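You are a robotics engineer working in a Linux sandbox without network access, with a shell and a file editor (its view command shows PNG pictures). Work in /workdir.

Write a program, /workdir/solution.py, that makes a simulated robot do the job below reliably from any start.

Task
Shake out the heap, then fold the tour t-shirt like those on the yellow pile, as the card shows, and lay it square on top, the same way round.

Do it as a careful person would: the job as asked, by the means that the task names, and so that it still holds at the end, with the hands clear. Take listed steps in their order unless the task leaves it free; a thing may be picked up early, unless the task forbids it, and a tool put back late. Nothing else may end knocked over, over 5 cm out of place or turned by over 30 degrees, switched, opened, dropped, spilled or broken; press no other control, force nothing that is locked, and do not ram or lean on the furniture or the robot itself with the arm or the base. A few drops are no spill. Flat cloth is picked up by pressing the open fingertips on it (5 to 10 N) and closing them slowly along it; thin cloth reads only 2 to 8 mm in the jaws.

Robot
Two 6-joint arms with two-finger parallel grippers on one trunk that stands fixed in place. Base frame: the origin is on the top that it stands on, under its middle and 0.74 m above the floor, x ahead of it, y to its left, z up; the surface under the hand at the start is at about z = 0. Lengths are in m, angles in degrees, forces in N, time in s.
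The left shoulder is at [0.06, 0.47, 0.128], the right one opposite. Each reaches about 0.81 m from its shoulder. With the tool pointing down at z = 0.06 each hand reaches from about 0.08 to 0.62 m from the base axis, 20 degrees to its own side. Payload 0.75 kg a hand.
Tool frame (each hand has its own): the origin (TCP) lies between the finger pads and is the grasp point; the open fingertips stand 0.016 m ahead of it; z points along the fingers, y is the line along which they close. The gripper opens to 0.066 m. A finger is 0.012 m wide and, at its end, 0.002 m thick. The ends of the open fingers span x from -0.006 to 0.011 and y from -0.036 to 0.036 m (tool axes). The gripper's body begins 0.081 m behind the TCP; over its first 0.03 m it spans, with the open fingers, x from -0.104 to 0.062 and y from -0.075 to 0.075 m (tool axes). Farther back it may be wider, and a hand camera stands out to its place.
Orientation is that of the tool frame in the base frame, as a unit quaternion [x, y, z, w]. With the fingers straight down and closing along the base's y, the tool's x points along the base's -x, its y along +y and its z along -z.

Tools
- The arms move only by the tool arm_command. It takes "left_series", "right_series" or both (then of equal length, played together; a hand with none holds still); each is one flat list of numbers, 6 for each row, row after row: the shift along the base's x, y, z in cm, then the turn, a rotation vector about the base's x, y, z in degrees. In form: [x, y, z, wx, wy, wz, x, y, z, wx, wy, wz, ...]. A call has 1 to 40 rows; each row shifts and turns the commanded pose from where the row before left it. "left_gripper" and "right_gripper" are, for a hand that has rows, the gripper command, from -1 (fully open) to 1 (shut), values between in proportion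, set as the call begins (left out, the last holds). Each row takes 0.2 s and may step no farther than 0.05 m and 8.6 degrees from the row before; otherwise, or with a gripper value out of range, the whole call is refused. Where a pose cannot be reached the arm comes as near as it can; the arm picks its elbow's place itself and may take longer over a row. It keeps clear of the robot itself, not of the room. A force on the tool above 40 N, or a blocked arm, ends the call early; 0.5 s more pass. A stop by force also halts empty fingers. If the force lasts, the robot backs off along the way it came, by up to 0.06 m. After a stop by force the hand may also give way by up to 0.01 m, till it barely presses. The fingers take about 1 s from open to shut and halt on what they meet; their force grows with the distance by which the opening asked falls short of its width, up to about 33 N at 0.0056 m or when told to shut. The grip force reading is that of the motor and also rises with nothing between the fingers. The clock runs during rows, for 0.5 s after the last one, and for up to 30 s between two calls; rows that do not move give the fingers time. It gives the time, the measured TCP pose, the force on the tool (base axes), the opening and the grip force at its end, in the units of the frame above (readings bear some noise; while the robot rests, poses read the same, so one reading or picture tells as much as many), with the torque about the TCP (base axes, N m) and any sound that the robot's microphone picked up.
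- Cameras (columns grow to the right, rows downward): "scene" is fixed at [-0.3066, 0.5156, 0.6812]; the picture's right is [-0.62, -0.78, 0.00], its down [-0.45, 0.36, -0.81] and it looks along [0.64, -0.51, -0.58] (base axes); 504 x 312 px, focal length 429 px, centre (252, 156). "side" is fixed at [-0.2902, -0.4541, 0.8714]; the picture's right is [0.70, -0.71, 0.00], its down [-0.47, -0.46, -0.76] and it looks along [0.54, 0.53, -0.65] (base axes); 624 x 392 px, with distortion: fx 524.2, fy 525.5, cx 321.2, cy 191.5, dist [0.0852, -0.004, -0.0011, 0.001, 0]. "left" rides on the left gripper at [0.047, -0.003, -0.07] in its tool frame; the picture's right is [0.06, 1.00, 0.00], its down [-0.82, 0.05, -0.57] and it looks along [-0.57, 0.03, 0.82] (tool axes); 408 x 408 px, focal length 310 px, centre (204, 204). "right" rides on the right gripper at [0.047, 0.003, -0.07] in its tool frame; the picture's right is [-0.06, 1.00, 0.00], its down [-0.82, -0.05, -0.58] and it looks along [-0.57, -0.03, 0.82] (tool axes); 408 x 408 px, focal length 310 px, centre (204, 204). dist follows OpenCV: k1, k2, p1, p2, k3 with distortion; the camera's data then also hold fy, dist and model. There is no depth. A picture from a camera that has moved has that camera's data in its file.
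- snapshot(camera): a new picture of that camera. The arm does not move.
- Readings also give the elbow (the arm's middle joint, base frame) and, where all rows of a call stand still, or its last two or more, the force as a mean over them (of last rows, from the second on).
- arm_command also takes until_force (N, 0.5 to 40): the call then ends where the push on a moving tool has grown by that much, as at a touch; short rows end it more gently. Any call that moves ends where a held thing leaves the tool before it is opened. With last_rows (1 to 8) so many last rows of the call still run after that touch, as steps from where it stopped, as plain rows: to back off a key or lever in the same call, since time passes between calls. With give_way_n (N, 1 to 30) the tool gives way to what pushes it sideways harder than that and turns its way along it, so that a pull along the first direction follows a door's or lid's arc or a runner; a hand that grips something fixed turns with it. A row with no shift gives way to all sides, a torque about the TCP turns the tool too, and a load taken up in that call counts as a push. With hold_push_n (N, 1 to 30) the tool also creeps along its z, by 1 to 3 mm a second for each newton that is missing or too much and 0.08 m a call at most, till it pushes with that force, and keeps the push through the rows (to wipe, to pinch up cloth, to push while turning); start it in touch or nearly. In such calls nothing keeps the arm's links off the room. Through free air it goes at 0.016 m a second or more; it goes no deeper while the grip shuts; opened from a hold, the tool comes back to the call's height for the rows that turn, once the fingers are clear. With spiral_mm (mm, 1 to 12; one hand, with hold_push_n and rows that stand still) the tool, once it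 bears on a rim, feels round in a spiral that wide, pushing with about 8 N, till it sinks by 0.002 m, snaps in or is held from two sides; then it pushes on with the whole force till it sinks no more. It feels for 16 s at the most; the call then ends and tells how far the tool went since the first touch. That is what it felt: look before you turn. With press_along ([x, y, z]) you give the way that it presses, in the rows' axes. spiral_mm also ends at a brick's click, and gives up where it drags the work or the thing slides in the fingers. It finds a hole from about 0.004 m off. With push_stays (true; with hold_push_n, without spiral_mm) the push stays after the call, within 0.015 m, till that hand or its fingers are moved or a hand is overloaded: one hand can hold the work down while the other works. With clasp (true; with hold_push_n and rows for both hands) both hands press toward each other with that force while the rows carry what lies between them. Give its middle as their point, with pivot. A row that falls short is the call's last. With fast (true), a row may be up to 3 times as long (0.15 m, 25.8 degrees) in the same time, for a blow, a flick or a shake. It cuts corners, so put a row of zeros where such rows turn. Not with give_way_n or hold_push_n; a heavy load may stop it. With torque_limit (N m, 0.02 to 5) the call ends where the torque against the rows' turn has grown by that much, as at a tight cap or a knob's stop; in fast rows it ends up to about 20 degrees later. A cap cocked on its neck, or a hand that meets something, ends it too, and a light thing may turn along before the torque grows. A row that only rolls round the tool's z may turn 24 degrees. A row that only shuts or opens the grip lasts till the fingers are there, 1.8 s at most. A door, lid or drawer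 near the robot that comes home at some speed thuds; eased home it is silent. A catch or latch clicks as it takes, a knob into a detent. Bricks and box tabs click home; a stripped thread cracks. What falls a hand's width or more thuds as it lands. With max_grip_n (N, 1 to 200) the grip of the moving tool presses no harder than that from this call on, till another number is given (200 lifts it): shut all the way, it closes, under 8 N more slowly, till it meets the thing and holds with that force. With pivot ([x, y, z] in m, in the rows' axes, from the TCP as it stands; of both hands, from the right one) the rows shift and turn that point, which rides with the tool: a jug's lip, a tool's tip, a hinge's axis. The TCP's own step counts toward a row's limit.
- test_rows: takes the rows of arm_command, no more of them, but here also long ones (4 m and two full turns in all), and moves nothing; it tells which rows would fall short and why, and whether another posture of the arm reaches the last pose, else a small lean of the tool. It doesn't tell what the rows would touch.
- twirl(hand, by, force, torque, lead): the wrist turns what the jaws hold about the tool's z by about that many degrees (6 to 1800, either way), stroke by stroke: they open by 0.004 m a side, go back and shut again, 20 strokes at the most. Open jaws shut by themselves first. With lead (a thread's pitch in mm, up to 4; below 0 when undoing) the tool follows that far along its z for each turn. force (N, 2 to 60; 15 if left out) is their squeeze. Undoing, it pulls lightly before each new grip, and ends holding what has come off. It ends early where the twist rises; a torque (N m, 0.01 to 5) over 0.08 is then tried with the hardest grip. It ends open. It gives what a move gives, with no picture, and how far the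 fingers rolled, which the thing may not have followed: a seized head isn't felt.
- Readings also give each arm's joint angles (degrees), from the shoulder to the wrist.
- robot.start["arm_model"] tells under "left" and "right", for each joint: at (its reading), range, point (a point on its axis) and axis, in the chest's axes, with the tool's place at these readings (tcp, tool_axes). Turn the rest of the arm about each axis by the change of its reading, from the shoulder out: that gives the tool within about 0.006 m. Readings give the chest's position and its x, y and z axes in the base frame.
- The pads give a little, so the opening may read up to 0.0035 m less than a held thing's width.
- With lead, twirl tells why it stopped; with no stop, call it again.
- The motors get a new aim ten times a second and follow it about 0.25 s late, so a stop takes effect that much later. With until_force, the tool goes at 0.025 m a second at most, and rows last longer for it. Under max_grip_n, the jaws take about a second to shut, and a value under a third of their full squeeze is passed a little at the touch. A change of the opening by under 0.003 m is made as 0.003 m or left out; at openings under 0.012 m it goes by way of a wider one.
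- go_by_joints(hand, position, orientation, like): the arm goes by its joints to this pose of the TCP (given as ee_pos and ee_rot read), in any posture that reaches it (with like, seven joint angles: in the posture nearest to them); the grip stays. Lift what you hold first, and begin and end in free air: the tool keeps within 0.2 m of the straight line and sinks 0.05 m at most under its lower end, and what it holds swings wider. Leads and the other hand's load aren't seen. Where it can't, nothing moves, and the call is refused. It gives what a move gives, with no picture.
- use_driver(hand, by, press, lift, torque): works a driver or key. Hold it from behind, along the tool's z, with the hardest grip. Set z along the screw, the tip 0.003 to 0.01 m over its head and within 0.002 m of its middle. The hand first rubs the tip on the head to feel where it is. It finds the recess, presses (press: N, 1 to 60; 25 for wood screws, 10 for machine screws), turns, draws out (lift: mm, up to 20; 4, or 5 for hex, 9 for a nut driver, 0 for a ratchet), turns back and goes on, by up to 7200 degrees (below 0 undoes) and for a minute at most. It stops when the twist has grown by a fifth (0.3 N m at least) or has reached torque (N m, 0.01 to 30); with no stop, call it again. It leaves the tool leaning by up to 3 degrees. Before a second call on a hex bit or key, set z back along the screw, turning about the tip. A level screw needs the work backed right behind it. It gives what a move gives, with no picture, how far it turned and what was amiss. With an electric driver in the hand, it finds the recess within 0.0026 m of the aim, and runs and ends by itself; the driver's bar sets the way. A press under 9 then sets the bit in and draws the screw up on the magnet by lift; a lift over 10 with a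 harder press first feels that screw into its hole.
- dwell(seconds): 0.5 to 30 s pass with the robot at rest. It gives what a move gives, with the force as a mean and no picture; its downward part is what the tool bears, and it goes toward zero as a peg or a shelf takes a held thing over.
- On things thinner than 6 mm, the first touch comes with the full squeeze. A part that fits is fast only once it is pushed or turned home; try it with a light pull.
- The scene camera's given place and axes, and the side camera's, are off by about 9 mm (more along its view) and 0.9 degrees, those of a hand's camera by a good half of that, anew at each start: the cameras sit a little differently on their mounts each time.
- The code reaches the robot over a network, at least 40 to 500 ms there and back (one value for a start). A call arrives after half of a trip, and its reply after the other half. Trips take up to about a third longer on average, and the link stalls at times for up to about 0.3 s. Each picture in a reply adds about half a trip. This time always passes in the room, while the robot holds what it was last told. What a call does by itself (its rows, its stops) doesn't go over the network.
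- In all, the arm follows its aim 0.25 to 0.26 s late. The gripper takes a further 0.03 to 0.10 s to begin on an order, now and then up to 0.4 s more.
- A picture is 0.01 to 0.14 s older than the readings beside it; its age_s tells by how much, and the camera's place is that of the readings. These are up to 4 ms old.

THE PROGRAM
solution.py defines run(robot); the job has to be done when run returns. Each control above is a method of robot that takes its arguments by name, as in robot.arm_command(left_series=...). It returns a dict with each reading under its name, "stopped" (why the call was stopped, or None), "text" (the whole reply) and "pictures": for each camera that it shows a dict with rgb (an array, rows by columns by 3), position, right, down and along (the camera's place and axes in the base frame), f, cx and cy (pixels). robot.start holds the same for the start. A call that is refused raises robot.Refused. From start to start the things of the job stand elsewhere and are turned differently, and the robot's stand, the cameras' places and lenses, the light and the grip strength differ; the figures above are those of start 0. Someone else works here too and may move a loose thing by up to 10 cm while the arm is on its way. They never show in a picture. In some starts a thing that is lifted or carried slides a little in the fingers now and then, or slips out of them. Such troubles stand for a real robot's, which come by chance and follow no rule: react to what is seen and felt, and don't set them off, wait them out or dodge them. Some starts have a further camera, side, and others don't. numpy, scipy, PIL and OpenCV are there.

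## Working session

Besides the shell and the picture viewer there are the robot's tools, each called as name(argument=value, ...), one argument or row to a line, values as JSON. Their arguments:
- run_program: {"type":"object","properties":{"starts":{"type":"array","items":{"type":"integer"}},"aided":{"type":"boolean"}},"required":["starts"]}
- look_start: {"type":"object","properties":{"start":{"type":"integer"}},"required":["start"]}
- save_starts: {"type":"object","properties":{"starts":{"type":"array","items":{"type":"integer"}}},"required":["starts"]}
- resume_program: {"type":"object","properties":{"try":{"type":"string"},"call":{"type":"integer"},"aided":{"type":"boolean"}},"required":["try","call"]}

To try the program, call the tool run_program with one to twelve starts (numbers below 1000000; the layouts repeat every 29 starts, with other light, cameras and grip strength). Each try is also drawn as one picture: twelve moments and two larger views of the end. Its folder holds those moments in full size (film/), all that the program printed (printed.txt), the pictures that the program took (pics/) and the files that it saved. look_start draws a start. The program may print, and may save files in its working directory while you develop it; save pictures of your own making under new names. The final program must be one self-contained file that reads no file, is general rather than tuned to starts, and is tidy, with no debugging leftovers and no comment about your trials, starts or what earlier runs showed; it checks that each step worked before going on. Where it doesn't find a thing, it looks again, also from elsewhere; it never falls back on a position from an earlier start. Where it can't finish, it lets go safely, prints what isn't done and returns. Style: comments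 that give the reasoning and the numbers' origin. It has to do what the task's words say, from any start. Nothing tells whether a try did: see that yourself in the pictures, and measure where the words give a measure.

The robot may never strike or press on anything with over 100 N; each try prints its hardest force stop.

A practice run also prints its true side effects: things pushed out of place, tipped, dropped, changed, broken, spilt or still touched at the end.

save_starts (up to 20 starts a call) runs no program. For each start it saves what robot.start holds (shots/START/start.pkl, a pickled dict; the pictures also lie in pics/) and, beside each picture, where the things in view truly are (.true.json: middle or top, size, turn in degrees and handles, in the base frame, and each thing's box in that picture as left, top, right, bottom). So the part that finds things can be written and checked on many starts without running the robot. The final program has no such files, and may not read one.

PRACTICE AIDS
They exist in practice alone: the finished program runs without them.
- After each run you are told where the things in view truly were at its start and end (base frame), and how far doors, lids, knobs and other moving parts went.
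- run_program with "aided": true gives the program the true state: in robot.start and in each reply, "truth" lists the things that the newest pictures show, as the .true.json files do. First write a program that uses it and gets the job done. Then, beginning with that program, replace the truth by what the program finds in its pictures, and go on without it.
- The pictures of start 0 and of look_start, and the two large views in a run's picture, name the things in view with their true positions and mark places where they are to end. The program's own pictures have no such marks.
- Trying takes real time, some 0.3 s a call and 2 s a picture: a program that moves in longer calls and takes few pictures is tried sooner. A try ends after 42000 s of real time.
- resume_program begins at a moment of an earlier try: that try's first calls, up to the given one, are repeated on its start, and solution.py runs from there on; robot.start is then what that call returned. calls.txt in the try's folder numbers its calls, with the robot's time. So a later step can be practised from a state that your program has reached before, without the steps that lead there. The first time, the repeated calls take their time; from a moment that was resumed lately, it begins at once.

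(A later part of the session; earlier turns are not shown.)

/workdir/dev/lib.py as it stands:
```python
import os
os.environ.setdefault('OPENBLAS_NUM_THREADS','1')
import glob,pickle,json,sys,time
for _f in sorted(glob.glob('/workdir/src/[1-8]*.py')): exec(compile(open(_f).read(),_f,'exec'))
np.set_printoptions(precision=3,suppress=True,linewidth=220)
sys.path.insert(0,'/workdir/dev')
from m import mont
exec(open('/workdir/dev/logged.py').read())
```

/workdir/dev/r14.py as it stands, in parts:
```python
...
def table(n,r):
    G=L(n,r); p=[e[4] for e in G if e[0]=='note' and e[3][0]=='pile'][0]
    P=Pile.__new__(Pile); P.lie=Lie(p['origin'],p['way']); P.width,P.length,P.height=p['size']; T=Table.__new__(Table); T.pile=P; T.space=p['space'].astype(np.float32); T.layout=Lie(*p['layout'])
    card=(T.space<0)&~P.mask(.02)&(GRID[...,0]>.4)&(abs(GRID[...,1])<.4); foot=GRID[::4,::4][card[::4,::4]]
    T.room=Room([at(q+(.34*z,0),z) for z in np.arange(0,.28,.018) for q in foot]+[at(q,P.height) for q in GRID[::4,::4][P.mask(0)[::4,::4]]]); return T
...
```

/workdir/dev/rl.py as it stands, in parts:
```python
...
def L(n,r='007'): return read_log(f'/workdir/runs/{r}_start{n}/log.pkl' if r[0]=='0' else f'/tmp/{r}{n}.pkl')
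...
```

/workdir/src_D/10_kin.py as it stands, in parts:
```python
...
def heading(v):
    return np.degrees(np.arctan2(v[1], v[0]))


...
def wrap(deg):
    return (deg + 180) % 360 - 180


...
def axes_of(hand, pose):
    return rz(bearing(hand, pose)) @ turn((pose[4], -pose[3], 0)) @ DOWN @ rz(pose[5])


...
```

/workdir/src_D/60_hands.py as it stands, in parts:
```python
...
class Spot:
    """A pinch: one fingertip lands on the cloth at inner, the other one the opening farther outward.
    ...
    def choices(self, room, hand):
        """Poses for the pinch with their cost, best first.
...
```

```bash
cd /workdir/dev; cat ../src_C/76_stack.py | head -50; grep -n "def edge_spot" -A12 ../src_C/60_hands.py; grep -n "def pinch(" -A28 ../src_C/60_hands.py; cat goC.py | head -12; cat logged.py; cat rl.py
```

```text
40:def edge_spot(point, outward, grip, slack=30):
41-    """A pinch across an edge, which lifts it as a small flap and leaves no lasting crease.
42-
43-    One fingertip lands by grip inside the edge, the other one clear of it.
44-    """
45-    return Spot(point - toward(outward) * grip, outward, min(grip + 0.01, FULL_OPENING), range(-slack, slack + 1, 15))
46-
47-
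48-CORNER_GRIP, CORNER_OPENING = 0.024, 0.034
49-
50-
51-def corner_spot(tip, pointing, line=None):
52-    """A pinch across the edge at a corner; at best square to the line to the other hand, if that is given."""
82:    def pinch(self, spots):
83-        """Press the open fingertips on the cloth and shut them; a hand with no spot keeps out of the way."""
84-        arms = self.arms
85-        poses = pinch_poses(arms.room, spots)
86-        if poses is None:
87-            raise Trouble("the cloth is out of reach")
88-        idle = {h: PARK[h] for h in HANDS if h not in spots and not arms.holds(h)}
89-        move = arms.move().to({**idle, **raised(poses, 0.09)}).to(raised(poses, 0.012), rows=2)
90-        move.to(raised(poses, 0.001 - PRESS), rows=1).wait(ROW)
91-        if move.run({h: s.opening for h, s in spots.items()}):
92-            raise Trouble("a hand met something on its way to the cloth")
93-        # The fingers need 0.3 s to begin and shut at their full opening a second; meanwhile they sink on.
94-        seconds = 0.3 + max(s.opening for s in spots.values()) / FULL_OPENING
95-        if STILL_CLOSE:
96-            arms.move().to(raised(poses, -PRESS), rows=1).run()
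97-            arms.move().wait(ROW).run({h: 0 for h in spots})
98-        else:
99-            arms.move().to(raised(poses, -PRESS - 0.0005), rows=round(seconds / ROW)).run({h: 0 for h in spots})
100-        self.pinched = dict(arms.pose)
101-        self.held = {h: (p[:3] + TIP * axes_of(h, p)[:, 2])[:2] for h, p in self.pinched.items()}
102-        self.check(*spots)
103-
104-    def check(self, *hands):
105-        if self.arms.reply["stopped"] or not all(map(self.arms.holds, hands)):
106-            raise Trouble(self.arms.reply["stopped"] or "the cloth is not held")
107-
108-    def skew(self, hand, line):
109-        """By how much the closing line at the pinch was off square to a heading."""
110-        return wrap(2 * (heading(axes_of(hand, self.pinched[hand])[:, 1]) - line - 90)) / 2
def profile(x):
    x1,y1,th1,z1,k2,z2,T2,k3,z3,T3,T4,tilt,zend,lean,tn=x
    W=np.array([[0,z1],[k2,z2],[k3,z3],[1,np.clip(zend,.012,.1)]]); W[:,1]=np.clip(W[:,1],.012,.56)/.439; T=np.r_[0,np.cumsum(np.maximum([T2,T3,T4],.2))]
    return dict(LAYING=np.array([[np.interp(t,T,c) for c in W.T] for t in np.arange(0,T[-1]+.19,.2)]+[[1,.025]]),LAY_FIRST=(x1,y1,th1),LAY_TILT=tilt,LAY_LEAN=lean,LAY_TURN=tn)
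def P(z1,z2,z3,tilt): return profile([.04,.12,104,z1,0,z2,.8,.5,z3,1.2,1.2,tilt,.04,0,1.5])
PC,PD,PE,PF=P(.53,.4,.2,.03),P(.5,.36,.19,.1),P(.53,.33,.18,.03),P(.51,.34,.18,.07); NC={'COMB':0}; SC={'STACK_COMB':True}
LANES={0:{**PF},28:{**PD,**NC},21:{**PE,**SC},11:{**PE,'FOLD_LEAN':20,**SC},8:{**PF,**NC,'BUNDLE_BITE':.032},18:{**PD,'STILL_CLOSE':True,'HEM_SHORT':.028},
 3:{**PE,'FOLD_LEAN':20,'BUNDLE_BITE':.032},1:{**PF,**SC,'HEM_SHORT':.028},2:{**PD,'FOLD_LEAN':20,'BUNDLE_U':.05},5:{**PE,**NC,'STACK_LEAN':25},6:{**PD,**SC,'STACK_LEAN':25},23:{**PF,**NC,'FOLD_LEAN':20,'BUNDLE_U':.05}}
def watch(J,R):
    """notes and extra pictures"""
    H,A,E=J.hands,J.arms,J.eyes; pinch,let_go,look,past=H.pinch,H.let_go,J.look,J.look_past_right_hand
    def pinch2(spots):
import os,pickle,time
class Logged:
    """Wraps the robot: every call goes to log.pkl (a stream of pickles)."""
    def __init__(s,robot,path='log.pkl'):
        s.r=robot; s.start=robot.start; s.Refused=robot.Refused; s.f=open(path,'wb'); s.truth={}; s.t=0; s.until=1e18; s.put('start',{},robot.start)
    def put(s,kind,args,r):
        s.t=r.get('time_s',s.t); r=dict(r)
        for t in r.get('truth') or []:
            k=t['name']
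            if not(k.startswith('folded') and t['centre'][2]<.02): s.truth[k]=t
        r['pictures']={k:{**p,'rgb':cv2.imencode('.jpg',np.ascontiguousarray(p['rgb']),[1,98,cv2.IMWRITE_JPEG_SAMPLING_FACTOR,cv2.IMWRITE_JPEG_SAMPLING_FACTOR_444])[1]} for k,p in (r.get('pictures') or {}).items()}
        pickle.dump((kind,s.t,time.time(),args,r),s.f); s.f.flush()
    def note(s,*a,**k):
        pickle.dump(('note',s.t,time.time(),a,k),s.f); s.f.flush()
    def __getattr__(s,name):
        fn=getattr(s.r,name)
        def call(**k):
            if time.time()>s.until: raise TimeoutError('wall')
            r=fn(**k); s.put(name,k,r); return r
        return call
def read_log(path):
    f=open(path,'rb'); o=[]
    while True:
        try: e=pickle.load(f)
        except Exception: return o
        if e[0]!='note':
            for p in e[4]['pictures'].values(): p['rgb']=cv2.imdecode(p['rgb'],1)
        o.append(e)
from lib import *
def L(n,r='007'): return read_log(f'/workdir/runs/{r}_start{n}/log.pkl' if r[0]=='0' else f'/tmp/{r}{n}.pkl')
def lanes(r): return sorted(int(f.split('start')[-1].split('/')[0]) for f in glob.glob(f'/workdir/runs/{r}_start*/log.pkl'))
if __name__=='__main__':
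  for n in eval(sys.argv[2]) if len(sys.argv)>2 else lanes(sys.argv[1]):
    G=L(n,sys.argv[1]); o=['== %d wall %.0f min sim %.0f:'%(n,(G[-1][2]-G[0][2])/60,G[-1][1])]
    for k,t,w,a,r in G:
        if k!='note':
            if r.get('stopped'): o.append('STOP(%s)'%r['stopped'][:40])
            if 'out of reach' in r.get('text',''): o.append('REACH')
            continue
        if a[0]=='cal': o.append('cal(%d,%.2f)'%(r['fit'][0],r['fit'][1]*1e3))
        if a[0]=='pinch': o.append('%.0f:P[%s]'%(t,' '.join('%s%.1f'%(h[0],r['w'][h]*1e3) for h in r['w'])))
        if a[0]=='look' and r['truth'] and a[1] not in('trail','hang','drag'): o.append('L[%s %.2f]'%(a[1][:5] if a[1]!='spread' else '',r['truth'].get('lies_open',-1)))
        if a[0]=='spread': o.append('m%.2f%s'%(r['matched'],'^' if r['up'] else ''))
        if a[0]=='trouble': o.append('T(%s)'%r['text'][:40])
        if a[0]=='say': o.append(str(a[1]))
        if a[0]=='error': o.append('|'.join(r['text'].strip().split('\n')[-4:]))
    print(*o)cat: ../src_C/76_stack.py: No such file or directory
```

```bash
cd /workdir/dev; ls ../runs | tail -30 | tr '\n' ' '; cat r14.py r16.py r17.py; head -c 1500 ../runs/011_start1/calls.txt; ls ../runs/011_start1
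```

```text
009_start23 009_start28 009_start3 009_start5 009_start6 009_start8 010_start0 010_start1 010_start11 010_start18 010_start2 010_start21 010_start23 010_start28 010_start3 010_start5 010_start6 010_start8 011_start0 011_start1 011_start11 011_start18 011_start2 011_start21 011_start23 011_start28 011_start3 011_start4 011_start6 011_start8 # r14.py round "[starts]" : why keep / flat were refused
from r5 import *
def table(n,r):
    G=L(n,r); p=[e[4] for e in G if e[0]=='note' and e[3][0]=='pile'][0]
    P=Pile.__new__(Pile); P.lie=Lie(p['origin'],p['way']); P.width,P.length,P.height=p['size']; T=Table.__new__(Table); T.pile=P; T.space=p['space'].astype(np.float32); T.layout=Lie(*p['layout'])
    card=(T.space<0)&~P.mask(.02)&(GRID[...,0]>.4)&(abs(GRID[...,1])<.4); foot=GRID[::4,::4][card[::4,::4]]
    T.room=Room([at(q+(.34*z,0),z) for z in np.arange(0,.28,.018) for q in foot]+[at(q,P.height) for q in GRID[::4,::4][P.mask(0)[::4,::4]]]); return T
def patch_of(s,T,names=HANDS):
    top=Top([(p,yellowness(p.rgb)-s['wood'][p.name]) for p in s['P'] if p.name in names],.003); return Patch(patches(top.yellow&~T.pile.mask(.015))[0],top)
if __name__=='__main__':
  for n in eval(sys.argv[2]):
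    T=table(n,sys.argv[1])
    for s in stages(n,sys.argv[1]):
        if s['stage']=='keep' and s['rep']['rec'] and 'spots' not in s:
            S=Spread(patch_of(s,T,('left','scene','side')))
            print(n,'keep t%.0f'%s['t'],*['side %d hem %s sleeve %s show %.2f ch %d |'%(k,S.lie.place(HEM*(k,1)),S.tips['left',k],S.showing['left',k],len(S.spot('left',k,heading(S.tips['left',k]-S.tips['right',k])).choices(T.room,'left'))) for k in(1,-1)])
        if s['stage']=='spread' and s['tr']['lies_open']>.85 and 'rep' in s:
            S=Spread(patch_of(s,T)); print(n,'flat t%.0f o%.2f up%d'%(s['t'],s['tr']['lies_open'],S.face_up),S.flat(),'area %.2f collar %.1f hem %.1f'%(area(S.patch.mask)/cv2.contourArea(SHIRT.corners.astype('f4')),1e3*S.miss_near((0,SHIRT_LENGTH),.13),1e3*S.miss_near((0,0),.1)),np.array(list(S.showing.values())).round(2),'way %.0f'%wrap(S.lie.way-T.layout.way))
# r16.py round "[starts]" "stages" cols: bundles from above, large
from r5 import *
ims=[]
for n in eval(sys.argv[2]):
    for s in stages(n,sys.argv[1]):
        if s['stage'] in sys.argv[3].split() and s['tr']['lies_open']<.3:
            c=np.array(s['tr']['centre']); im,q=topview(s,(c[0]+.16,c[1]+.17,c[0]-.16,c[1]-.15),.00065,.052 if s['stage']=='end' else .01)
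            cv2.putText(im,'%d %s t%.0f z%.0f'%(n,s['stage'],s['t'],s['tr']['top_z']*1e3),(3,18),0,.7,(255,255,255),2); ims.append(im)
c=int(sys.argv[4]); mont(ims,'/workdir/view/a.jpg',c,min(490,2000//c))
# r17.py round "[starts]" : cloth in the jaws at bundle pinches
from rl import *
ims=[]
for n in eval(sys.argv[2]):
    last=None; st=''
    for k,t,w,a,rep in L(n,sys.argv[1]):
        if k=='note' and a[0]=='look': st=a[1]
        if k=='note' and a[0]=='spots': sp=rep['spots']
        if k=='note' and a[0]=='pinch': last=rep
        if k=='arm_command': last=None
        if k=='snapshot' and last and a['camera'] in HANDS and st in sys.argv[3].split():
            h=a['camera']; im=rep['pictures'][h]['rgb'][20:380,114:294,::-1].astype(np.float32); im=(255*(im/im.max())**.6).astype(np.uint8); im=cv2.resize(im,(250,500),interpolation=cv2.INTER_CUBIC)
            y=axes_of(h,last['pose'][h])[:2,1]@toward(sp[h]['outward'])
            if y<0: im=im[:,::-1].copy()
            cv2.putText(im,'%d %s t%.0f o%.0f w%.1f'%(n,h[0],t,sp[h]['opening']*1e3,last['w'][h]*1e3),(2,16),0,.55,(255,255,255),2); ims.append(im)
c=8; ims+=[ims[0]*0]*(-len(ims)%c); cv2.imwrite('/workdir/view/a.jpg',np.vstack([np.hstack(ims[i:i+c]) for i in range(0,len(ims),c)]))
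1 1.1 s arm_command
2 1.2 s snapshot
3 1.5 s snapshot
4 3.1 s arm_command
5 3.3 s snapshot
6 3.6 s snapshot
7 5.3 s arm_command
8 5.5 s snapshot
9 5.8 s snapshot
10 7.7 s arm_command
11 8.0 s snapshot
12 8.3 s snapshot
13 9.9 s arm_command
14 10.2 s snapshot
15 10.5 s snapshot
16 11.9 s arm_command
17 12.1 s snapshot
18 12.4 s snapshot
19 12.7 s snapshot
20 13.0 s snapshot
21 17.2 s arm_command
22 17.4 s snapshot
23 18.9 s arm_command
24 19.1 s snapshot
25 20.9 s arm_command
26 21.1 s snapshot
27 21.4 s snapshot
28 25.3 s arm_command
29 32.1 s arm_command
30 39.7 s arm_command
31 39.9 s snapshot
32 42.0 s arm_command
33 45.1 s arm_command
34 47.2 s arm_command
35 54.9 s arm_command
36 55.1 s snapshot
37 57.1 s arm_command
38 60.2 s arm_command
39 62.2 s arm_command
40 69.6 s arm_command
41 69.8 s snapshot
42 72.6 s arm_command
43 74.5 s arm_command
44 78.8 s arm_command
45 84.0 s arm_command
46 90.3 s arm_command
47 92.2 s arm_command
48 92.4 s snapshot
49 92.7 s snapshot
50 93.0 s snapshot
51 96.5 s arm_command
52 98.6 s arm_command
53 103.4 s arm_command
54 108.6 s arm_command
55 111.2 s arm_command
56 114.3 s arm_command
57 114.5 s snapshot
58 114.8 s snapshot
59 119.4 s arm_command
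60 121.7 s arm_command
61 126.7 s arm_command
62 132.0 s arm_command
63 134.6 s arm_command
64 137.7 s arm_command
65 137.9 s snapshot
66 138.2 s snapshot
67 143.1 s arm_command
68 145.2 s arm_command
69 148.1 s arm_command
70 150.3 s arm_command
71 153.5 s arm_command
72 153.7 s snapshot
73 15calls.txt
film
film.png
log.pkl
pics
printed.txt
solution.py
```

```bash
cd /workdir/dev; python3 rl.py 010 | cut -c1-700; python3 rl.py 011 "[1,4,8,23,21,11]" | cut -c1-900; ls ../src_C; grep -n "BUNDLE" ../src_C/*.py | head -20
```

```text
== 0 wall 84 min sim 260: cal(1516,0.27) 22:P[l8.7] L[ 0.21] m0.17 tip 39:P[l2.2] 51:P[r2.2] L[keep 0.52] m0.43 L[ 0.52] m0.45 shoulder 75:P[l2.2] 87:P[r2.2] L[keep 0.48] m0.26 L[ 0.49] m0.26 tip 110:P[l3.1] 131:P[r3.4] L[keep 0.47] m0.37 L[ 0.47] m0.36 tip 155:P[l2.8] 167:P[r2.2] L[keep 0.53] m0.29^ L[ 0.53] m0.41^ tip 193:P[l2.2] 206:P[r3.7] L[keep 0.62] m0.36 L[ 0.62] m0.36 shoulder 230:P[l2.2] 242:P[r2.2] L[keep 0.53] m0.27 L[ 0.53] m0.24
== 1 wall 61 min sim 212: cal(1602,0.27) 27:P[l8.5] L[ 0.25] m0.22 tip 45:P[l2.2] 58:P[r2.2] L[keep 0.51] m0.47 79:P[l1.9] L[ 0.88] m0.93^ side 103:P[l2.6 r2.6] L[ 0.96] m1.30 128:P[l2.6 r2.2] L[side- 0.69] m0.70 [-17, -5, -2, -5, -6] 148:P[l3.3 r1.9] L[side1 0.49] m0.26 [14, 11, 6, -4, -13] 166:P[l3.3 r3.0] L[hem 0.28] size 251 off 27 190:P[l4.1 r3.3] T(the print does not show on top) L[end 0.25]
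== 2 wall 83 min sim 287: cal(1730,0.25) 24:P[l9.5] L[ 0.23] m0.26 tip 41:P[l4.0] 54:P[r2.2] L[keep 0.45] m0.45 L[ 0.45] m0.49 tip 78:P[l2.2] 99:P[r1.8] L[keep 0.35] m0.22 L[ 0.35] m0.24 tip 125:P[l1.8] 138:P[r2.5] L[keep 0.71] m0.35 L[ 0.71] m0.36 side 163:P[l2.5 r2.2] L[ 0.76] m0.73^ side 186:P[l2.5 r2.2] L[ 0.94] m1.09 211:P[l2.0 r2.7] L[side- 0.70] m0.70 [-12, -9, -1, -1, 1] 227:P[l2.7 r2.2] L[side1 0.48] m0.29 [4, 1, -3, -10, -14] 244:P[l3.2 r2.0] L[hem 0.26] size 243 off 17 267:P[l3.5 r2.0] T(the print does not show on top) L[end 0.20]
== 3 wall 65 min sim 254: cal(1758,0.31) 27:P[l9.7] L[ 0.24] m0.24 tip 45:P[l2.5] 58:P[r2.3] L[keep 0.56] m0.47 78:P[l2.3] L[ 0.89] m0.80^ side 103:P[l3.2 r0.0] T(the cloth is not held) L[ 0.90] m0.78^ side 116:P[l2.5 r2.2] L[ 0.93] m1.07 side 141:P[l2.7 r2.5] L[ 0.97] m1.10 side 166:P[l2.7 r2.2] L[ 0.97] m1.07 side 190:P[l2.9 r2.3] L[ 0.98] m1.05 215:P[l2.2 r2.3] L[side- 0.72] m0.77 [8, 3, -1, -6, -12] 233:P[l2.7 r2.7] L[side1 0.51] m0.23 [15, 10, 2, -11, -22] STOP(stopped in row 20 (left hand): the arm w) 249:P[l33.7 r33.7] T(a hand met something on its way to the c) L[ 0.51] m0.43
== 5 wall 85 min sim 289: cal(1649,0.26) 26:P[l8.5] L[ 0.20] m0.21 tip 44:P[l2.2] 57:P[r2.2] L[keep 0.54] m0.29 L[ 0.53] m0.32 tip 84:P[l2.5] 97:P[r3.7] L[keep 0.55] m0.52 L[ 0.56] m0.50 shoulder 125:P[l2.5] 138:P[r2.2] L[keep 0.61] m0.29^ L[ 0.61] m0.31^ shoulder 166:P[l2.0] 184:P[r3.5] L[keep 0.65] m0.42 L[ 0.65] m0.43 shoulder 211:P[l2.5] 224:P[r3.7] L[keep 0.37] m0.32 L[ 0.37] m0.31 tip 255:P[l2.2] 269:P[r3.2] L[keep 0.52] m0.37 L[ 0.53] m0.25
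== 6 wall 82 min sim 280: cal(1463,0.37) 26:P[l9.6] L[ 0.24] m0.28 tip 43:P[l2.6] 56:P[r2.9] L[keep 0.56] m0.52 L[ 0.56] m0.56 shoulder 84:P[l2.2] 96:P[r2.4] L[keep 0.54] m0.32 L[ 0.54] m0.28 tip 124:P[l2.2] 137:P[r2.9] L[keep 0.65] m0.39^ L[ 0.66] m0.55^ shoulder 164:P[l2.9] 177:P[r1.9] L[keep 0.58] m0.42 197:P[l2.2] L[ 0.83] m0.68^ side 223:P[l2.6 r1.9] L[ 0.82] m0.69^ shoulder 247:P[l2.2] 260:P[r2.2] L[keep 0.59] m0.27 L[ 0.59] m0.27
== 8 wall 69 min sim 217: cal(1568,0.31) 24:P[l9.7] L[ 0.21] m0.26 tip 42:P[l2.6] 54:P[r2.4] L[keep 0.56] m0.48 L[ 0.56] m0.50 shoulder 79:P[l2.6] 92:P[r2.2] L[keep 0.59] m0.47^ 111:P[l2.4] L[ 0.92] m1.00 134:P[l2.4 r2.4] L[side- 0.70] m0.66 [-13, -10, 0, 6, 5] 152:P[l2.6 r2.6] L[side1 0.48] m0.24 [16, 12, 7, -2, -6] 169:P[l1.7 r2.6] L[hem 0.28] size 248 off 7 193:P[l4.4 r7.7] [33.0, -15.0, 51.0, 35.0, 3.0] L[end 0.22]
== 11 wall 74 min sim 265: cal(1549,0.29) 24:P[l8.0] L[ 0.27] m0.28 tip 40:P[l2.7] 53:P[r2.3] L[keep 0.70] m0.57 72:P[l2.7] L[ 0.91] m0.95^ side 95:P[l3.8 r2.3] L[ 0.90] m1.00 side 118:P[l2.3 r3.0] L[ 0.95] m1.17^ side 141:P[l2.3 r2.3] L[ 0.90] m0.80 side 169:P[l2.7 r1.5] L[ 0.98] m1.18 191:P[l2.3 r1.9] L[side- 0.75] m0.66 [-3, 8, 14, 16, 23] 208:P[l2.3 r1.9] L[side1 0.52] m0.18 [-8, -5, -1, 9, 13] 222:P[l2.7 r3.0] L[hem 0.29] size 251 off 24 245:P[l3.0 r6.5] [16.0, -17.0, 56.0, 22.0, -4.0] L[end 0.23]
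== 18 wall 82 min sim 294: cal(1602,0.27) 24:P[l9.2] L[ 0.24] m0.25 tip 40:P[l3.2] 53:P[r2.2] L[keep 0.51] m0.56 73:P[l1.9] L[ 0.87] m0.99^ side 96:P[l1.5 r2.4] L[ 0.90] m0.90 side 120:P[l2.6 r2.0] L[ 0.95] m1.18 side 144:P[l3.1 r3.1] L[ 0.99] m1.21 168:P[l2.0 r2.6] L[side- 0.71] m0.72 [-10, 1, 3, 5, 4] 186:P[l2.9 r1.7] L[side1 0.50] m0.20 [-1, -5, -16, -25, -29] T(a side is not folded along its line) L[ 0.50] m0.38 tip 206:P[l3.7] 219:P[r2.4] L[keep 0.47] m0.37 L[ 0.48] m0.34 tip 244:P[l2.4] 257:P[r2.4] L[keep 0.59] m0.54 277:P[l2.0] L[ 0.84] m0.78^
== 21 wall 80 min sim 266: cal(1384,0.32) 24:P[l9.7] L[ 0.21] m0.24 tip 42:P[l2.7] 54:P[r2.3] L[keep 0.61] m0.51 L[ 0.62] m0.57 shoulder 78:P[l2.1] 91:P[r2.6] L[keep 0.62] m0.48^ L[ 0.62] m0.51^ side 122:P[l2.6 r2.3] L[ 0.95] m1.19 145:P[l2.5 r2.3] L[side- 0.70] m0.49 [-21, -12, -2, 3, 3] 162:P[l2.5 r2.5] L[side1 0.49] m0.27 [30, 25, 17, 6, -2] T(a side is not folded along its line) L[ 0.49] m0.44 tip 181:P[l2.7] 193:P[r1.8] L[keep 0.51] m0.36 L[ 0.51] m0.37 tip 218:P[l2.9] 230:P[r2.3] L[keep 0.66] m0.73 250:P[l2.3] L[ 0.94] m1.22^
== 23 wall 78 min sim 281: cal(1650,0.33) 26:P[l9.5] L[ 0.21] m0.30 tip 43:P[l3.2] 56:P[r2.1] L[keep 0.66] m0.50 L[ 0.66] m0.55 shoulder 81:P[l2.1] 94:P[r1.5] L[keep 0.60] m0.35 L[ 0.60] m0.37 shoulder 119:P[l2.3] 132:P[r2.5] L[keep 0.59] m0.34 L[ 0.58] m0.35 shoulder 159:P[l2.9] 171:P[r1.7] L[keep 0.64] m0.47^ L[ 0.64] m0.50^ side 198:P[l2.7 r2.3] L[ 0.87] m0.77 side 221:P[l2.3 r2.5] L[ 0.95] m1.07 244:P[l2.3 r2.3] L[side- 0.74] m0.71 [4, 8, 7, 6, 2] 261:P[l2.5 r2.5] L[side1 0.49] m0.19 [15, 16, 12, 8, 5] STOP(stopped in row 16 (left hand): the arm w) 276:P[l34.0 r33.6] T(a hand met something on its way to the c) L[ 0.49] m0.44
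== 28 wall 78 min sim 283: cal(1625,0.27) 22:P[l8.9] L[ 0.24] m0.32 tip 39:P[l3.0] 51:P[r3.0] L[keep 0.69] m0.64 70:P[l1.9] L[ 0.86] m0.79^ side 92:P[l1.6 r1.6] L[ 0.88] m0.91 side 114:P[l2.4 r2.2] L[ 0.93] m1.20 137:P[l1.6 r3.0] L[side- 0.70] m0.74 [-17, -2, 7, 15, 18] 153:P[l3.0 r2.4] L[side1 0.48] m0.19 [2, -1, -8, -10, -13] STOP(stopped in row 14 (left hand): the arm w) 167:P[l33.8 r34.0] T(a hand met something on its way to the c) L[ 0.48] m0.45 tip REACH 178:P[l3.5] 191:P[r0.0] T(the cloth is not held) L[ 0.45] m0.34 tip 201:P[l2.2] 213:P[r1.9] REACH L[keep 0.56] m0.42 L[ 0.57] m0.42 shoulder 237:P[l2.4] 249:P[r2.2] L[keep 0.62] m0.48^ 268:P[l2.4] L[ 0.91] m0.97
== 1 wall 141 min sim 289: cal(1608,0.27) L[ 0.17] m0.18 32:P[l5.2] 238 47:P[l2.2] 477 62:P[l3.0] 500 74:P[r2.6] L[keep 0.63] m0.47 99:P[l2.6] L[ 0.87] m1.00^ side 122:P[l2.6 r2.2] L[ 0.94] m1.17 m1.17 145:P[l4.1 r2.2] L[side- 0.69] m0.68 m0.68 161:P[l2.6 r1.9] L[side1 0.47] O472[179, 181, 192] 178:P[l3.3 r4.4] c[3, 9] L[hem 0.25] O237[186, 193, 189] pile1 209:P[l4.4 r5.6] L[stack 0.24] O233[186, 192, 190] pile1 230:P[l6.7 r5.9] L[end 0.26] T(the print does not show on top) pile0 back 271:P[l6.7] 414 289:P[l3.0] END wall
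== 4 wall 141 min sim 286: cal(1665,0.34) L[ 0.17] m0.19 37:P[l9.2] 246 58:P[l2.6] 519 71:P[r3.3] L[keep 0.56] m0.43 L[ 0.56] m0.43 tip 100:P[l2.2] 532 113:P[r3.0] L[keep 0.61] m0.58^ 136:P[l1.9] L[ 0.90] m0.97 side 162:P[l2.2 r1.9] L[ 0.95] m1.14 m1.14 187:P[l2.2 r2.2] L[side- 0.74] m0.75 m0.75 205:P[l2.2 r2.6] L[side1 0.50] O471[176, 198, 212] 227:P[l3.7 r4.1] c[8, -4] L[hem 0.26] O231[198, 206, 210] pile1 260:P[l4.1 r4.8] L[stack 0.26] O230[198, 206, 214] pile1 286:P[l4.4 r4.4] END wall
== 8 wall 143 min sim 299: cal(1567,0.31) L[ 0.17] m0.22 26:P[l9.9] 221 42:P[l2.4] 515 54:P[r2.0] L[keep 0.58] m0.50 L[ 0.58] m0.53 sleeve REACH REACH 76:P[l0.0] T(a pinch came up empty) L[ 0.58] m0.52 tip 87:P[l2.7] 488 99:P[r2.7] L[keep 0.57] m0.42^ 118:P[l2.0] L[ 0.83] m0.60 side 146:P[l2.7 r1.7] L[ 0.95] m1.15 m1.15 STOP(stopped in row 4 (left hand): the force ) 169:P[l2.6 r2.4] L[side- 0.73] m0.75 m0.75 185:P[l3.1 r2.7] L[side1 0.49] O475[174, 188, 216] 205:P[l6.3 r3.6] c[-7, -5] L[hem 0.27] O232[195, 206, 215] pile1 229:P[l5.3 r3.1] L[stack 0.26] O228[196, 209, 215] pile1 249:P[l6.6 r3.7] L[stack 0.26] O226[197, 207, 214] pile1 272:P[l7.5 r7.0] L[end 0.26] off[4, -26] th37 out[0, 17, 16, 2] 299:P[l6.8 r4.6] END wall
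== 23 wall 142 min sim 288: cal(1651,0.35) L[ 0.17] m0.17 28:P[l9.5] 221 44:P[l3.8] 504 56:P[r2.3] L[keep 0.67] m0.63 L[ 0.67] m0.60 sleeve 87:P[l2.7] 531 100:P[r2.3] L[keep 0.60] m0.41^ 120:P[l2.5] L[ 0.94] m1.03 m1.04 143:P[l2.3 r2.1] L[side- 0.71] m0.70 m0.70 159:P[l2.5 r2.7] L[side1 0.49] O474[173, 188, 211] 176:P[l4.0 r3.8] c[0, -6] L[hem 0.25] O231[194, 200, 198] pile1 201:P[l3.4 r4.4] L[stack 0.25] O230[194, 203, 201] pile1 222:P[l4.4 r4.2] L[stack 0.25] O226[194, 203, 204] pile1 246:P[l5.3 r7.1] L[end 0.24] T(the print does not show on top) pile0 back 279:P[l6.9] END wall
== 21 wall 141 min sim 280: cal(1370,0.30) L[ 0.17] m0.17 26:P[l9.1] 230 46:P[l4.2] 528 58:P[r2.3] L[keep 0.45] m0.41 L[ 0.45] m0.42 tip 81:P[l2.0] 504 93:P[r2.0] L[keep 0.55] m0.42^ 111:P[l2.0] L[ 0.85] m0.69 side 134:P[l2.6 r2.5] L[ 0.95] m0.98 m0.99 156:P[l2.5 r2.9] L[side- 0.73] m0.74 m0.74 170:P[l3.0 r2.5] L[side1 0.50] O476[177, 195, 209] 188:P[l3.8 r3.2] c[-11, -5] L[hem 0.26] O236[196, 204, 210] pile1 215:P[l3.4 r3.4] L[stack 0.26] O232[196, 202, 210] pile1 235:P[l5.5 r6.2] L[end 0.24] T(the print does not show on top) pile0 back 269:P[l6.2] 420 280:P[l30.0] END wall
== 11 wall 112 min sim 254: cal(1535,0.28) L[ 0.17] m0.19 26:P[l7.2] 266 40:P[l4.2] 511 53:P[r2.7] L[keep 0.65] m0.55 76:P[l2.7] L[ 0.85] m0.92^ side 98:P[l2.7 r1.5] L[ 0.87] m0.78 side 121:P[l2.7 r2.3] L[ 0.92] m0.95 m0.95 148:P[l2.3 r2.3] L[side- 0.70] m0.71 m0.71 163:P[l2.7 r2.3] L[side1 0.47] O484[166, 173, 204] 179:P[l2.3 r3.4] c[-18, -3] L[hem 0.25] O236[188, 194, 204] pile1 205:P[l1.9 r3.4] L[stack 0.25] O232[184, 194, 204] pile1 228:P[l6.1 r4.2] L[stack 0.25] O228[186, 198, 204] pile1 247:P[l4.6 r4.6] T(a hand has the shoulder without the hem) L[ 0.24] m0.35 END tmax
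10_kin.py
20_cam.py
30_arms.py
40_see.py
50_table.py
60_hands.py
70_job.py
72_spread.py
74_fold.py
76_run.py
../src_C/74_fold.py:10:BUNDLE_BITE, BUNDLE_U, STACK_COMB = 0.022, 0.062, False
../src_C/74_fold.py:119:        grip = np.clip(2 * (size - 0.233) + BUNDLE_BITE, 0.035, 0.056)
../src_C/74_fold.py:120:        spots = {h: edge_spot(lie.place((side * BUNDLE_U, 0)), lie.way, grip, 60) for h, side in zip(HANDS, (1, -1))}
../src_C/74_fold.py:121:        hanging, span = size - grip, 2 * BUNDLE_U
../src_C/74_fold.py:123:        hands.pinch(bound_for(spots, {h: pile.lie.place((side * BUNDLE_U, last)) for h, side in zip(HANDS, (-1, 1))}))
```

```bash
cd /workdir
cat > solution.py <<'E'
def run(robot):
    robot.dwell(seconds=0.5)
    robot.dwell(seconds=0.5)
E
```

```text
(no output)
```

resume_program(
  try="011_start1",
  call=27,
)

```text
start 1: the program ran to its end; ended at 24 s after 2 calls; force stops 0; side effects: none; picture: runs/012_start1/film.png
truly, at the start (base frame, m): tour t-shirt middle [0.186, 0.163, 0.036], its own corners (two of the hem, then the upper outer ends) [[0.259, 0.159, 0.003], [0.174, 0.142, 0.02], [0.17, 0.264, 0.001], [0.24, 0.086, 0.001]], the middle of its top edge [0.093, 0.211, 0.003], 17% lying open; orange patch plug middle [0.328, -0.489, 0.007], turned 11.0 degrees; orange patch plug middle [0.292, -0.489, 0.007], turned 172.0 degrees; red patch plug middle [0.253, -0.489, 0.007], turned 8.0 degrees; orange patch lead middle [0.31, -0.6, 0.003]; red patch plug middle [0.217, -0.489, 0.007], turned 155.0 degrees; red patch lead middle [0.235, -0.6, 0.003]; folded tour t-shirt middle [0.168, -0.239, 0.031], turned -118.0 degrees; folded tour t-shirt middle [0.16, -0.242, 0.01], turned -121.0 degrees
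truly, at the end (base frame, m): tour t-shirt middle [0.186, 0.163, 0.036], its own corners (two of the hem, then the upper outer ends) [[0.259, 0.159, 0.003], [0.174, 0.142, 0.02], [0.17, 0.264, 0.001], [0.24, 0.086, 0.001]], the middle of its top edge [0.093, 0.211, 0.003], 17% lying open
```

```bash
ls /workdir/runs | tail -3; tail -4 /workdir/runs/012*/calls.txt
```

```text
011_start6
011_start8
012_start1
26 21.1 s snapshot
27 21.4 s snapshot
28 22.8 s dwell
29 24.0 s dwell
```

resume_program(
  try="012_start1",
  call=28,
)

```text
start 1: the program ran to its end; ended at 25 s after 2 calls; force stops 0; side effects: none; picture: runs/013_start1/film.png
truly, at the start (base frame, m): tour t-shirt middle [0.186, 0.163, 0.036], its own corners (two of the hem, then the upper outer ends) [[0.259, 0.159, 0.003], [0.174, 0.142, 0.02], [0.17, 0.264, 0.001], [0.24, 0.086, 0.001]], the middle of its top edge [0.093, 0.211, 0.003], 17% lying open; orange patch plug middle [0.328, -0.489, 0.007], turned 11.0 degrees; orange patch plug middle [0.292, -0.489, 0.007], turned 172.0 degrees; red patch plug middle [0.253, -0.489, 0.007], turned 8.0 degrees; orange patch lead middle [0.31, -0.6, 0.003]; red patch plug middle [0.217, -0.489, 0.007], turned 155.0 degrees; red patch lead middle [0.235, -0.6, 0.003]; folded tour t-shirt middle [0.168, -0.239, 0.031], turned -118.0 degrees; folded tour t-shirt middle [0.16, -0.242, 0.01], turned -121.0 degrees
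truly, at the end (base frame, m): tour t-shirt middle [0.186, 0.163, 0.036], its own corners (two of the hem, then the upper outer ends) [[0.259, 0.159, 0.003], [0.174, 0.142, 0.02], [0.17, 0.264, 0.001], [0.24, 0.086, 0.001]], the middle of its top edge [0.093, 0.211, 0.003], 17% lying open
```

```bash
cd /workdir/dev; python3 - <<'E'
from rl import *
G=L(1,'011'); c=[e for e in G if e[0] not in('note','start')]
print([round(c[k][2]-G[0][2]) for k in (0,10,20,26,27,28,29,40,60,80)])
E
```

```text
[3, 26, 64, 80, 143, 458, 755, 1703, 3212, 4066]
```

```bash
cd /workdir/runs; ls -la --time-style=full-iso 012_start1 013_start1 012_start1/pics 013_start1/pics | cut -c24-120 | head -50; cd ../dev; python3 - <<'E'
from rl import *
for r,n in(('011',1),('011',23),('011',21),('011',8),('010',8),('010',1)):
    G=L(n,r); k=0; o=[]
    for e in G:
        if e[0] not in('note','start'): k+=1
        if e[0]=='note' and e[3][0]=='look' and e[3][1] in('side1','drag','hem'): o.append((e[3][1],k,round(e[1]),round((e[2]-G[0][2])/60)))
    p=[e[4] for e in G if e[0]=='note' and e[3][0]=='pile'][0]
    print(r,n,o,p['origin'],round(p['way']),p['layout'])
E
```

```text
nt    4096 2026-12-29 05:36:51.769665671 +0000 .
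nt    4096 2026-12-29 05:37:29.081667035 +0000 ..
nt     550 1970-01-01 00:00:00.000000000 +0000 calls.txt
nt    4096 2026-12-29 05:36:51.745665670 +0000 film
nt 1131930 1970-01-01 00:00:00.000000000 +0000 film.png
nt    4096 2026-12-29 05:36:35.929835913 +0000 pics
nt       0 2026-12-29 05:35:50.048938058 +0000 printed.txt
nt      74 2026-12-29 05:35:49.465597713 +0000 solution.py



t   4096 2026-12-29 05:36:35.929835913 +0000 .
t   4096 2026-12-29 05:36:51.769665671 +0000 ..
t    200 1970-01-01 00:00:00.000000000 +0000 031_right.json
t 206907 1970-01-01 00:00:00.000000000 +0000 031_right.png



nt   4096 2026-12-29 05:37:46.837667684 +0000 .
nt   4096 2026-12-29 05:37:29.081667035 +0000 ..
nt    566 1970-01-01 00:00:00.000000000 +0000 calls.txt
nt   4096 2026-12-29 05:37:46.833667684 +0000 film
nt 945643 1970-01-01 00:00:00.000000000 +0000 film.png
nt      0 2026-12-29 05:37:29.612664774 +0000 printed.txt
nt     74 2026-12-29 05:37:29.088082725 +0000 solution.py
011 1 [('side1', 84, 169, 68), ('drag', 91, 182, 73), ('hem', 102, 198, 82)] [ 0.171 -0.243] 329 (array([ 0.32 , -0.065]), 98)
011 23 [('side1', 88, 167, 77), ('drag', 95, 178, 82), ('hem', 106, 189, 87)] [ 0.108 -0.192] 5 (array([ 0.315, -0.055]), 90)
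011 21 [('side1', 96, 178, 83), ('drag', 103, 190, 88), ('hem', 114, 204, 94)] [ 0.123 -0.235] 8 (array([ 0.315, -0.075]), 90)
011 8 [('side1', 102, 193, 85), ('drag', 109, 208, 93), ('hem', 120, 218, 97)] [ 0.156 -0.223] 8 (array([ 0.3  , -0.075]), 90)
010 8 [('side1', 107, 162, 47), ('drag', 114, 172, 50), ('hem', 123, 181, 53)] [ 0.156 -0.223] 8 (array([ 0.3  , -0.075]), 90)
010 1 [('side1', 99, 160, 43), ('drag', 106, 169, 46), ('hem', 115, 179, 49)] [ 0.171 -0.243] 330 (array([ 0.32 , -0.065]), 98)ls: cannot access '013_start1/pics': No such file or directory
```

```bash
cd /workdir/dev; cat lib.py build.py tryB.py f1.py; cat r5.py; sed -n 1,60p ../src/20_cam.py
```

```text
import os
os.environ.setdefault('OPENBLAS_NUM_THREADS','1')
import glob,pickle,json,sys,time
for _f in sorted(glob.glob('/workdir/src/[1-8]*.py')): exec(compile(open(_f).read(),_f,'exec'))
np.set_printoptions(precision=3,suppress=True,linewidth=220)
sys.path.insert(0,'/workdir/dev')
from m import mont
exec(open('/workdir/dev/logged.py').read())
# usage: build.py runfile  -> solution.py (dev build)
import glob,sys
s=''.join(open(f).read()+'\n\n' for f in sorted(glob.glob('/workdir/src/[1-8]*.py')))
s+=open('/workdir/dev/logged.py').read()+''.join(open('/workdir/dev/'+f).read() for f in sys.argv[1:])
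s='import os\nos.environ.setdefault("OPENBLAS_NUM_THREADS","1")\n'+s
open('/workdir/solution.py','w').write(s); compile(s,'s','exec')
# tryB.py gofile "[starts]" : the dev runner on the stand-in
from ex import *
import lib
def one(n):
    exec(open(sys.argv[1]).read(),vars(lib)); F=Fake(n%29,n//29); params(F,np.random.default_rng(n)); R=Logged(F,'/tmp/f%d.pkl'%n); vars(lib).update(lib.LANES.get(n,{}))
    try: lib.job(R)
    except Exception: R.note('error',text=traceback.format_exc())
    print(n,F.warn,flush=True)
with mp.Pool(2,maxtasksperchild=1) as p: p.map(one,eval(sys.argv[2]),1)
from ex import *
import lib
lib.BOTH_HALVES=0
def one(a):
    n,V=a if isinstance(a,tuple) else (a,{}); old={k:getattr(lib,k) for k in V}; vars(lib).update(V)
    F=Fake(n%29,n//29,aided=False,flat=((.27,-.05),90,1)); J=fastjob(F); L=J.table.layout; F.c.flat(L.origin,L.way,-1); F.c.run(20); params(F,np.random.default_rng(n)); D=Folder(J); S=Stacker(J); ims=[]; log=[]; I=lambda x:(np.array(x)*1e3).round().astype(int).tolist()
    def rec(t): ims.append(cv2.resize(quick(F.c,centre=(*F.c.x[:,:2].mean(0),0),sc=420,size=240),(240,240))); cv2.putText(ims[-1],'%d %s'%(n,t),(2,12),0,.42,(255,255,255),1)
    pin=J.hands.pinch
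    def pin2(sp):
        rec(''); pin(sp); log.append('/'.join('%.0f,%.0f'%(J.hands.skew(h,sp[h].outward-90),length(J.arms.pose[h][3:5])) for h in sp))
    J.hands.pinch=pin2
    def strip(way): s=Oblong(J.look(.005),way); log.append(I(s.widths[::4])); J.table.pile.width=s.widths.max(); return s
    D.strip=strip
    def fin(): F.idle(.5); x=J.table.pile.lie.local(F.c.x[:,:2])*1e3; rec('u %.0f %.0f v %.0f %.0f z %.0f'%(x[:,0].min(),x[:,0].max(),x[:,1].min(),x[:,1].max(),F.c.x[:,2].max()*1e3)); m=S.misses(); log.append([I(x) for x in m]); return m
    try:
        way=D.fold_hem(D.fold_sides(Spread(J.look()).lie).way); b=Oblong(J.look(.01),way); x=b.lie.local(F.c.x[:,:2]); log.append('len %.0f hem %.0f'%(b.length*1e3,1e3*(x[F.c.uv[:,1]<.001,1].mean()-b.length)))
        J.table.pile.width=b.widths.max(); S.carry(way,.04); S.lay_again(fin()[0],.04); fin()
    except Exception as x: log.append([l.strip() for l in traceback.format_exc().split('\n')[-4:]] if not isinstance(x,Trouble) else x); rec('err')
    print(n,'t%.0f'%F.t,{k:v for k,v in F.warn.items()},*log,flush=True); vars(lib).update(old); return (ims[1:5]+ims[6:]+[ims[0]*0]*5)[:5]
if __name__=='__main__': pool(one,eval(sys.argv[1]),10,190)
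# r5.py round "[starts]" : results of side lays (raw top views)
from r3 import *
def topview(s,box=(.62,.53,-.06,-.17),res=.001,z=.004,marks=True):
    x1,y1,x0,y0=box; sh=(int((x1-x0)/res),int((y1-y0)/res)); G=np.stack(np.meshgrid(x1-res*np.arange(sh[0]),y1-res*np.arange(sh[1]),indexing='ij'),-1); tot=np.zeros(sh,np.float32)+1e-9; im=np.zeros(sh+(3,),np.float32)
    for p in s['P']:
        if p.name not in HANDS: continue
        f=lambda a:p.onto(a,np.array([x1,y1,z]),(0,-res,0),(-res,0,0),sh); ex=yellowness(p.rgb)-s['wood'][p.name]
        w=(f(shrink(ex>-.11,3).astype(np.float32))>.99)+1e-4*(f(np.ones(ex.shape,np.float32))>.99); w=w*np.exp(-12*length(G-p.pos[:2])/p.pos[2])*1e6
        wood=np.median(p.rgb[abs(ex)<.04][:,0]) if (abs(ex)<.04).any() else 150
        im+=w[...,None]*f(p.rgb)*(165/wood); tot+=w
    im=(im/tot[...,None])[...,::-1].clip(0,255).astype(np.uint8).copy(); q=lambda p:(int(round((y1-p[1])/res)),int(round((x1-p[0])/res)))
    if marks and s['tr'] and 'own_corners' in s['tr']:
        for i,c in enumerate(s['tr']['own_corners']+[s['tr']['neck']]): cv2.circle(im,q(c),3,[(0,0,255),(255,0,255),(255,0,0),(255,255,0),(255,255,255)][i],-1)
    if marks:
        for sp in s.get('spots',{}).values(): a,b=tipsof(sp); cv2.line(im,q(a),q(b),(0,160,0),2)
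    return im,q
if __name__=='__main__':
    ims=[]
    for n in eval(sys.argv[2]):
        for s in stages(n,sys.argv[1]):
            if s['stage']=='spread' and 'rep' in s and eval(sys.argv[3],{'o':s['tr']['lies_open'],'t':s['t']}):
                im,q=topview(s,res=.0015); cv2.putText(im,'%d t%.0f %.2f'%(n,s['t'],s['tr']['lies_open']),(3,18),0,.7,(255,255,255),2); ims.append(im)
    print(len(ims)); c=int(sys.argv[4]); mont(ims,'/workdir/view/a.jpg',c,min(450,int(2000/c)))
# ----------------------------------------------------------------- cameras

# The hand cameras' nominal place and axes (right, down, along) in the tool frame.
MOUNT = {hand: (np.array([0.047, -0.003 * s, -0.070]), rz(-3.46 * s) @ ry(-35.07) @ rz(90))
         for hand, s in (("left", 1), ("right", -1))}

# Maps of the table top: rows run toward -x, columns toward -y, over all that the hands reach.
CELL = 0.002
MAP_CORNER = np.array([0.76, 0.70])
MAP_SHAPE = (440, 640)


def map_xy(cells):
    """Table coordinates of map cells given as (column, row)."""
    return MAP_CORNER - CELL * np.asarray(cells, float)[..., ::-1]


def map_cell(xy):
    return ((MAP_CORNER - np.asarray(xy, float)[..., :2]) / CELL)[..., ::-1]


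class Picture:
    """A picture without lens distortion, with the pose of its camera as given and as corrected."""

    def __init__(self, name, data, opening=FULL_OPENING):
        self.name, self.opening = name, opening
        # Pixel centres lie at whole numbers here, so the given centre moves by half a pixel.
        self.lens = np.array([[data["f"], 0, data["cx"] - 0.5],
                              [0, data.get("fy", data["f"]), data["cy"] - 0.5], [0, 0, 1]])
        self.rgb = np.ascontiguousarray(data["rgb"], dtype=np.uint8)
        if data.get("dist") is not None:
            self.rgb = cv2.undistort(self.rgb, self.lens, np.asarray(data["dist"], float))
        u, _, vt = np.linalg.svd(np.column_stack([data["right"], data["down"], data["along"]]))
        self.given = np.asarray(data["position"], float), u @ vt
        self.pos, self.axes = self.given

    def project(self, points):
        p = (np.asarray(points) - self.pos) @ self.axes @ self.lens.T
        return p[..., :2] / np.maximum(p[..., 2:], 1e-4)

    def rays(self, pixels):
        p = (np.asarray(pixels, float) - self.lens[:2, 2]) / np.diag(self.lens)[:2]
        return p @ self.axes[:, :2].T + self.axes[:, 2]

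    def on_plane(self, pixels, point=(0, 0, 0), normal=UP):
        d = self.rays(pixels)
        return self.pos + d * ((point - self.pos) @ normal / (d @ normal))[..., None]

    def onto(self, image, origin, column_step, row_step, shape):
        """The image as it falls on a plane in the room; nothing from behind the camera."""
        h = self.lens @ self.axes.T @ np.column_stack([column_step, row_step, origin - self.pos])
        out = cv2.warpPerspective(image, h, shape[::-1], flags=cv2.INTER_LINEAR | cv2.WARP_INVERSE_MAP)
        out[h[2, 0] * np.arange(shape[1]) + h[2, 1] * np.arange(shape[0])[:, None] + h[2, 2] < 0.02] = 0
        return out

    def on_map(self, image, z=0.0):
        return self.onto(image, at(MAP_CORNER, z), (0, -CELL, 0), (-CELL, 0, 0), MAP_SHAPE)


def blur(image, sigma):
```

```bash
cd /workdir/dev; cat > x0.py <<'E'
from r14 import *
T=table(21,'011')
for xc in (.27,.31):
 for y in (.11,.08,.05,.02):
  o=[]
  for tau in (0,15,25,35,45):
    row=''
    for h,u in (('right',-.062),('right',.062),('left',.062)):
        s=Spot((xc+u,y-.045),90,.045,range(-50,51,10),0,.045*np.radians(tau)); c=s.choices(T.room,h)
        if c:
            p=c[0][1]; A=axes_of(h,p); sk=wrap(2*(heading(A[:,1])-90))/2; row+=' %s(sk%3d c%3d)'%(h[0],sk,c[0][0])
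        else: row+=' %s(   none   )'%h[0]
    o.append('t%d%s'%(tau,row))
  print(xc,y,' | '.join(o[1:]))
E
python3 x0.py
```

```text
0.27 0.11 t15 r(sk 20 c 45) r(sk 30 c 53) l(sk  0 c  5) | t25 r(sk 29 c 54) r(sk 40 c 63) l(sk  0 c  5) | t35 r(   none   ) r(sk 50 c 72) l(sk  0 c  5) | t45 r(   none   ) r(sk 50 c 72) l(sk  0 c  9)
0.27 0.08 t15 r(sk 10 c 21) r(sk 20 c 43) l(sk  0 c  5) | t25 r(sk 30 c 40) r(sk 29 c 53) l(sk  0 c  5) | t35 r(sk 50 c 56) r(sk 50 c 58) l(sk  0 c  5) | t45 r(   none   ) r(sk 40 c 62) l(sk  0 c  9)
0.27 0.05 t15 r(sk  0 c  7) r(sk  0 c 25) l(sk  0 c  5) | t25 r(sk  0 c 26) r(sk 20 c 35) l(sk  0 c  5) | t35 r(sk 30 c 40) r(sk 29 c 45) l(sk  0 c  5) | t45 r(sk-50 c100) r(sk 30 c 53) l(sk  0 c 10)
0.27 0.02 t15 r(sk  0 c  7) r(sk  0 c  7) l(sk  0 c  5) | t25 r(sk  0 c  7) r(sk  0 c 24) l(sk  0 c  5) | t35 r(sk 10 c 21) r(sk 19 c 35) l(sk  0 c  5) | t45 r(sk 20 c 36) r(sk 20 c 43) l(sk  0 c 10)
0.31 0.11 t15 r(sk 20 c 45) r(sk 40 c 63) l(sk  0 c  5) | t25 r(sk 40 c 55) r(sk 50 c 72) l(sk  0 c  5) | t35 r(sk 40 c 63) r(sk 50 c 72) l(sk  0 c  4) | t45 r(   none   ) r(sk 50 c 82) l(sk  0 c  5)
0.31 0.08 t15 r(sk 10 c 27) r(sk 20 c 43) l(sk  0 c  5) | t25 r(sk 20 c 44) r(sk 29 c 53) l(sk  0 c  5) | t35 r(sk 30 c 54) r(sk 40 c 62) l(sk  0 c  5) | t45 r(sk 50 c 59) r(sk 50 c 63) l(sk  0 c  6)
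0.31 0.05 t15 r(sk  0 c  8) r(sk  9 c 34) l(sk  0 c  5) | t25 r(sk  9 c 26) r(sk 20 c 43) l(sk  0 c  5) | t35 r(sk 30 c 40) r(sk 29 c 52) l(sk  0 c  5) | t45 r(sk 40 c 49) r(sk 40 c 54) l(sk  0 c  6)
0.31 0.02 t15 r(sk  0 c  6) r(sk  0 c 16) l(sk  0 c  5) | t25 r(sk  0 c  7) r(sk 10 c 33) l(sk  0 c  5) | t35 r(sk  9 c 26) r(sk 30 c 38) l(sk  0 c  5) | t45 r(sk 20 c 36) r(sk 29 c 44) l(sk  0 c  6)
```

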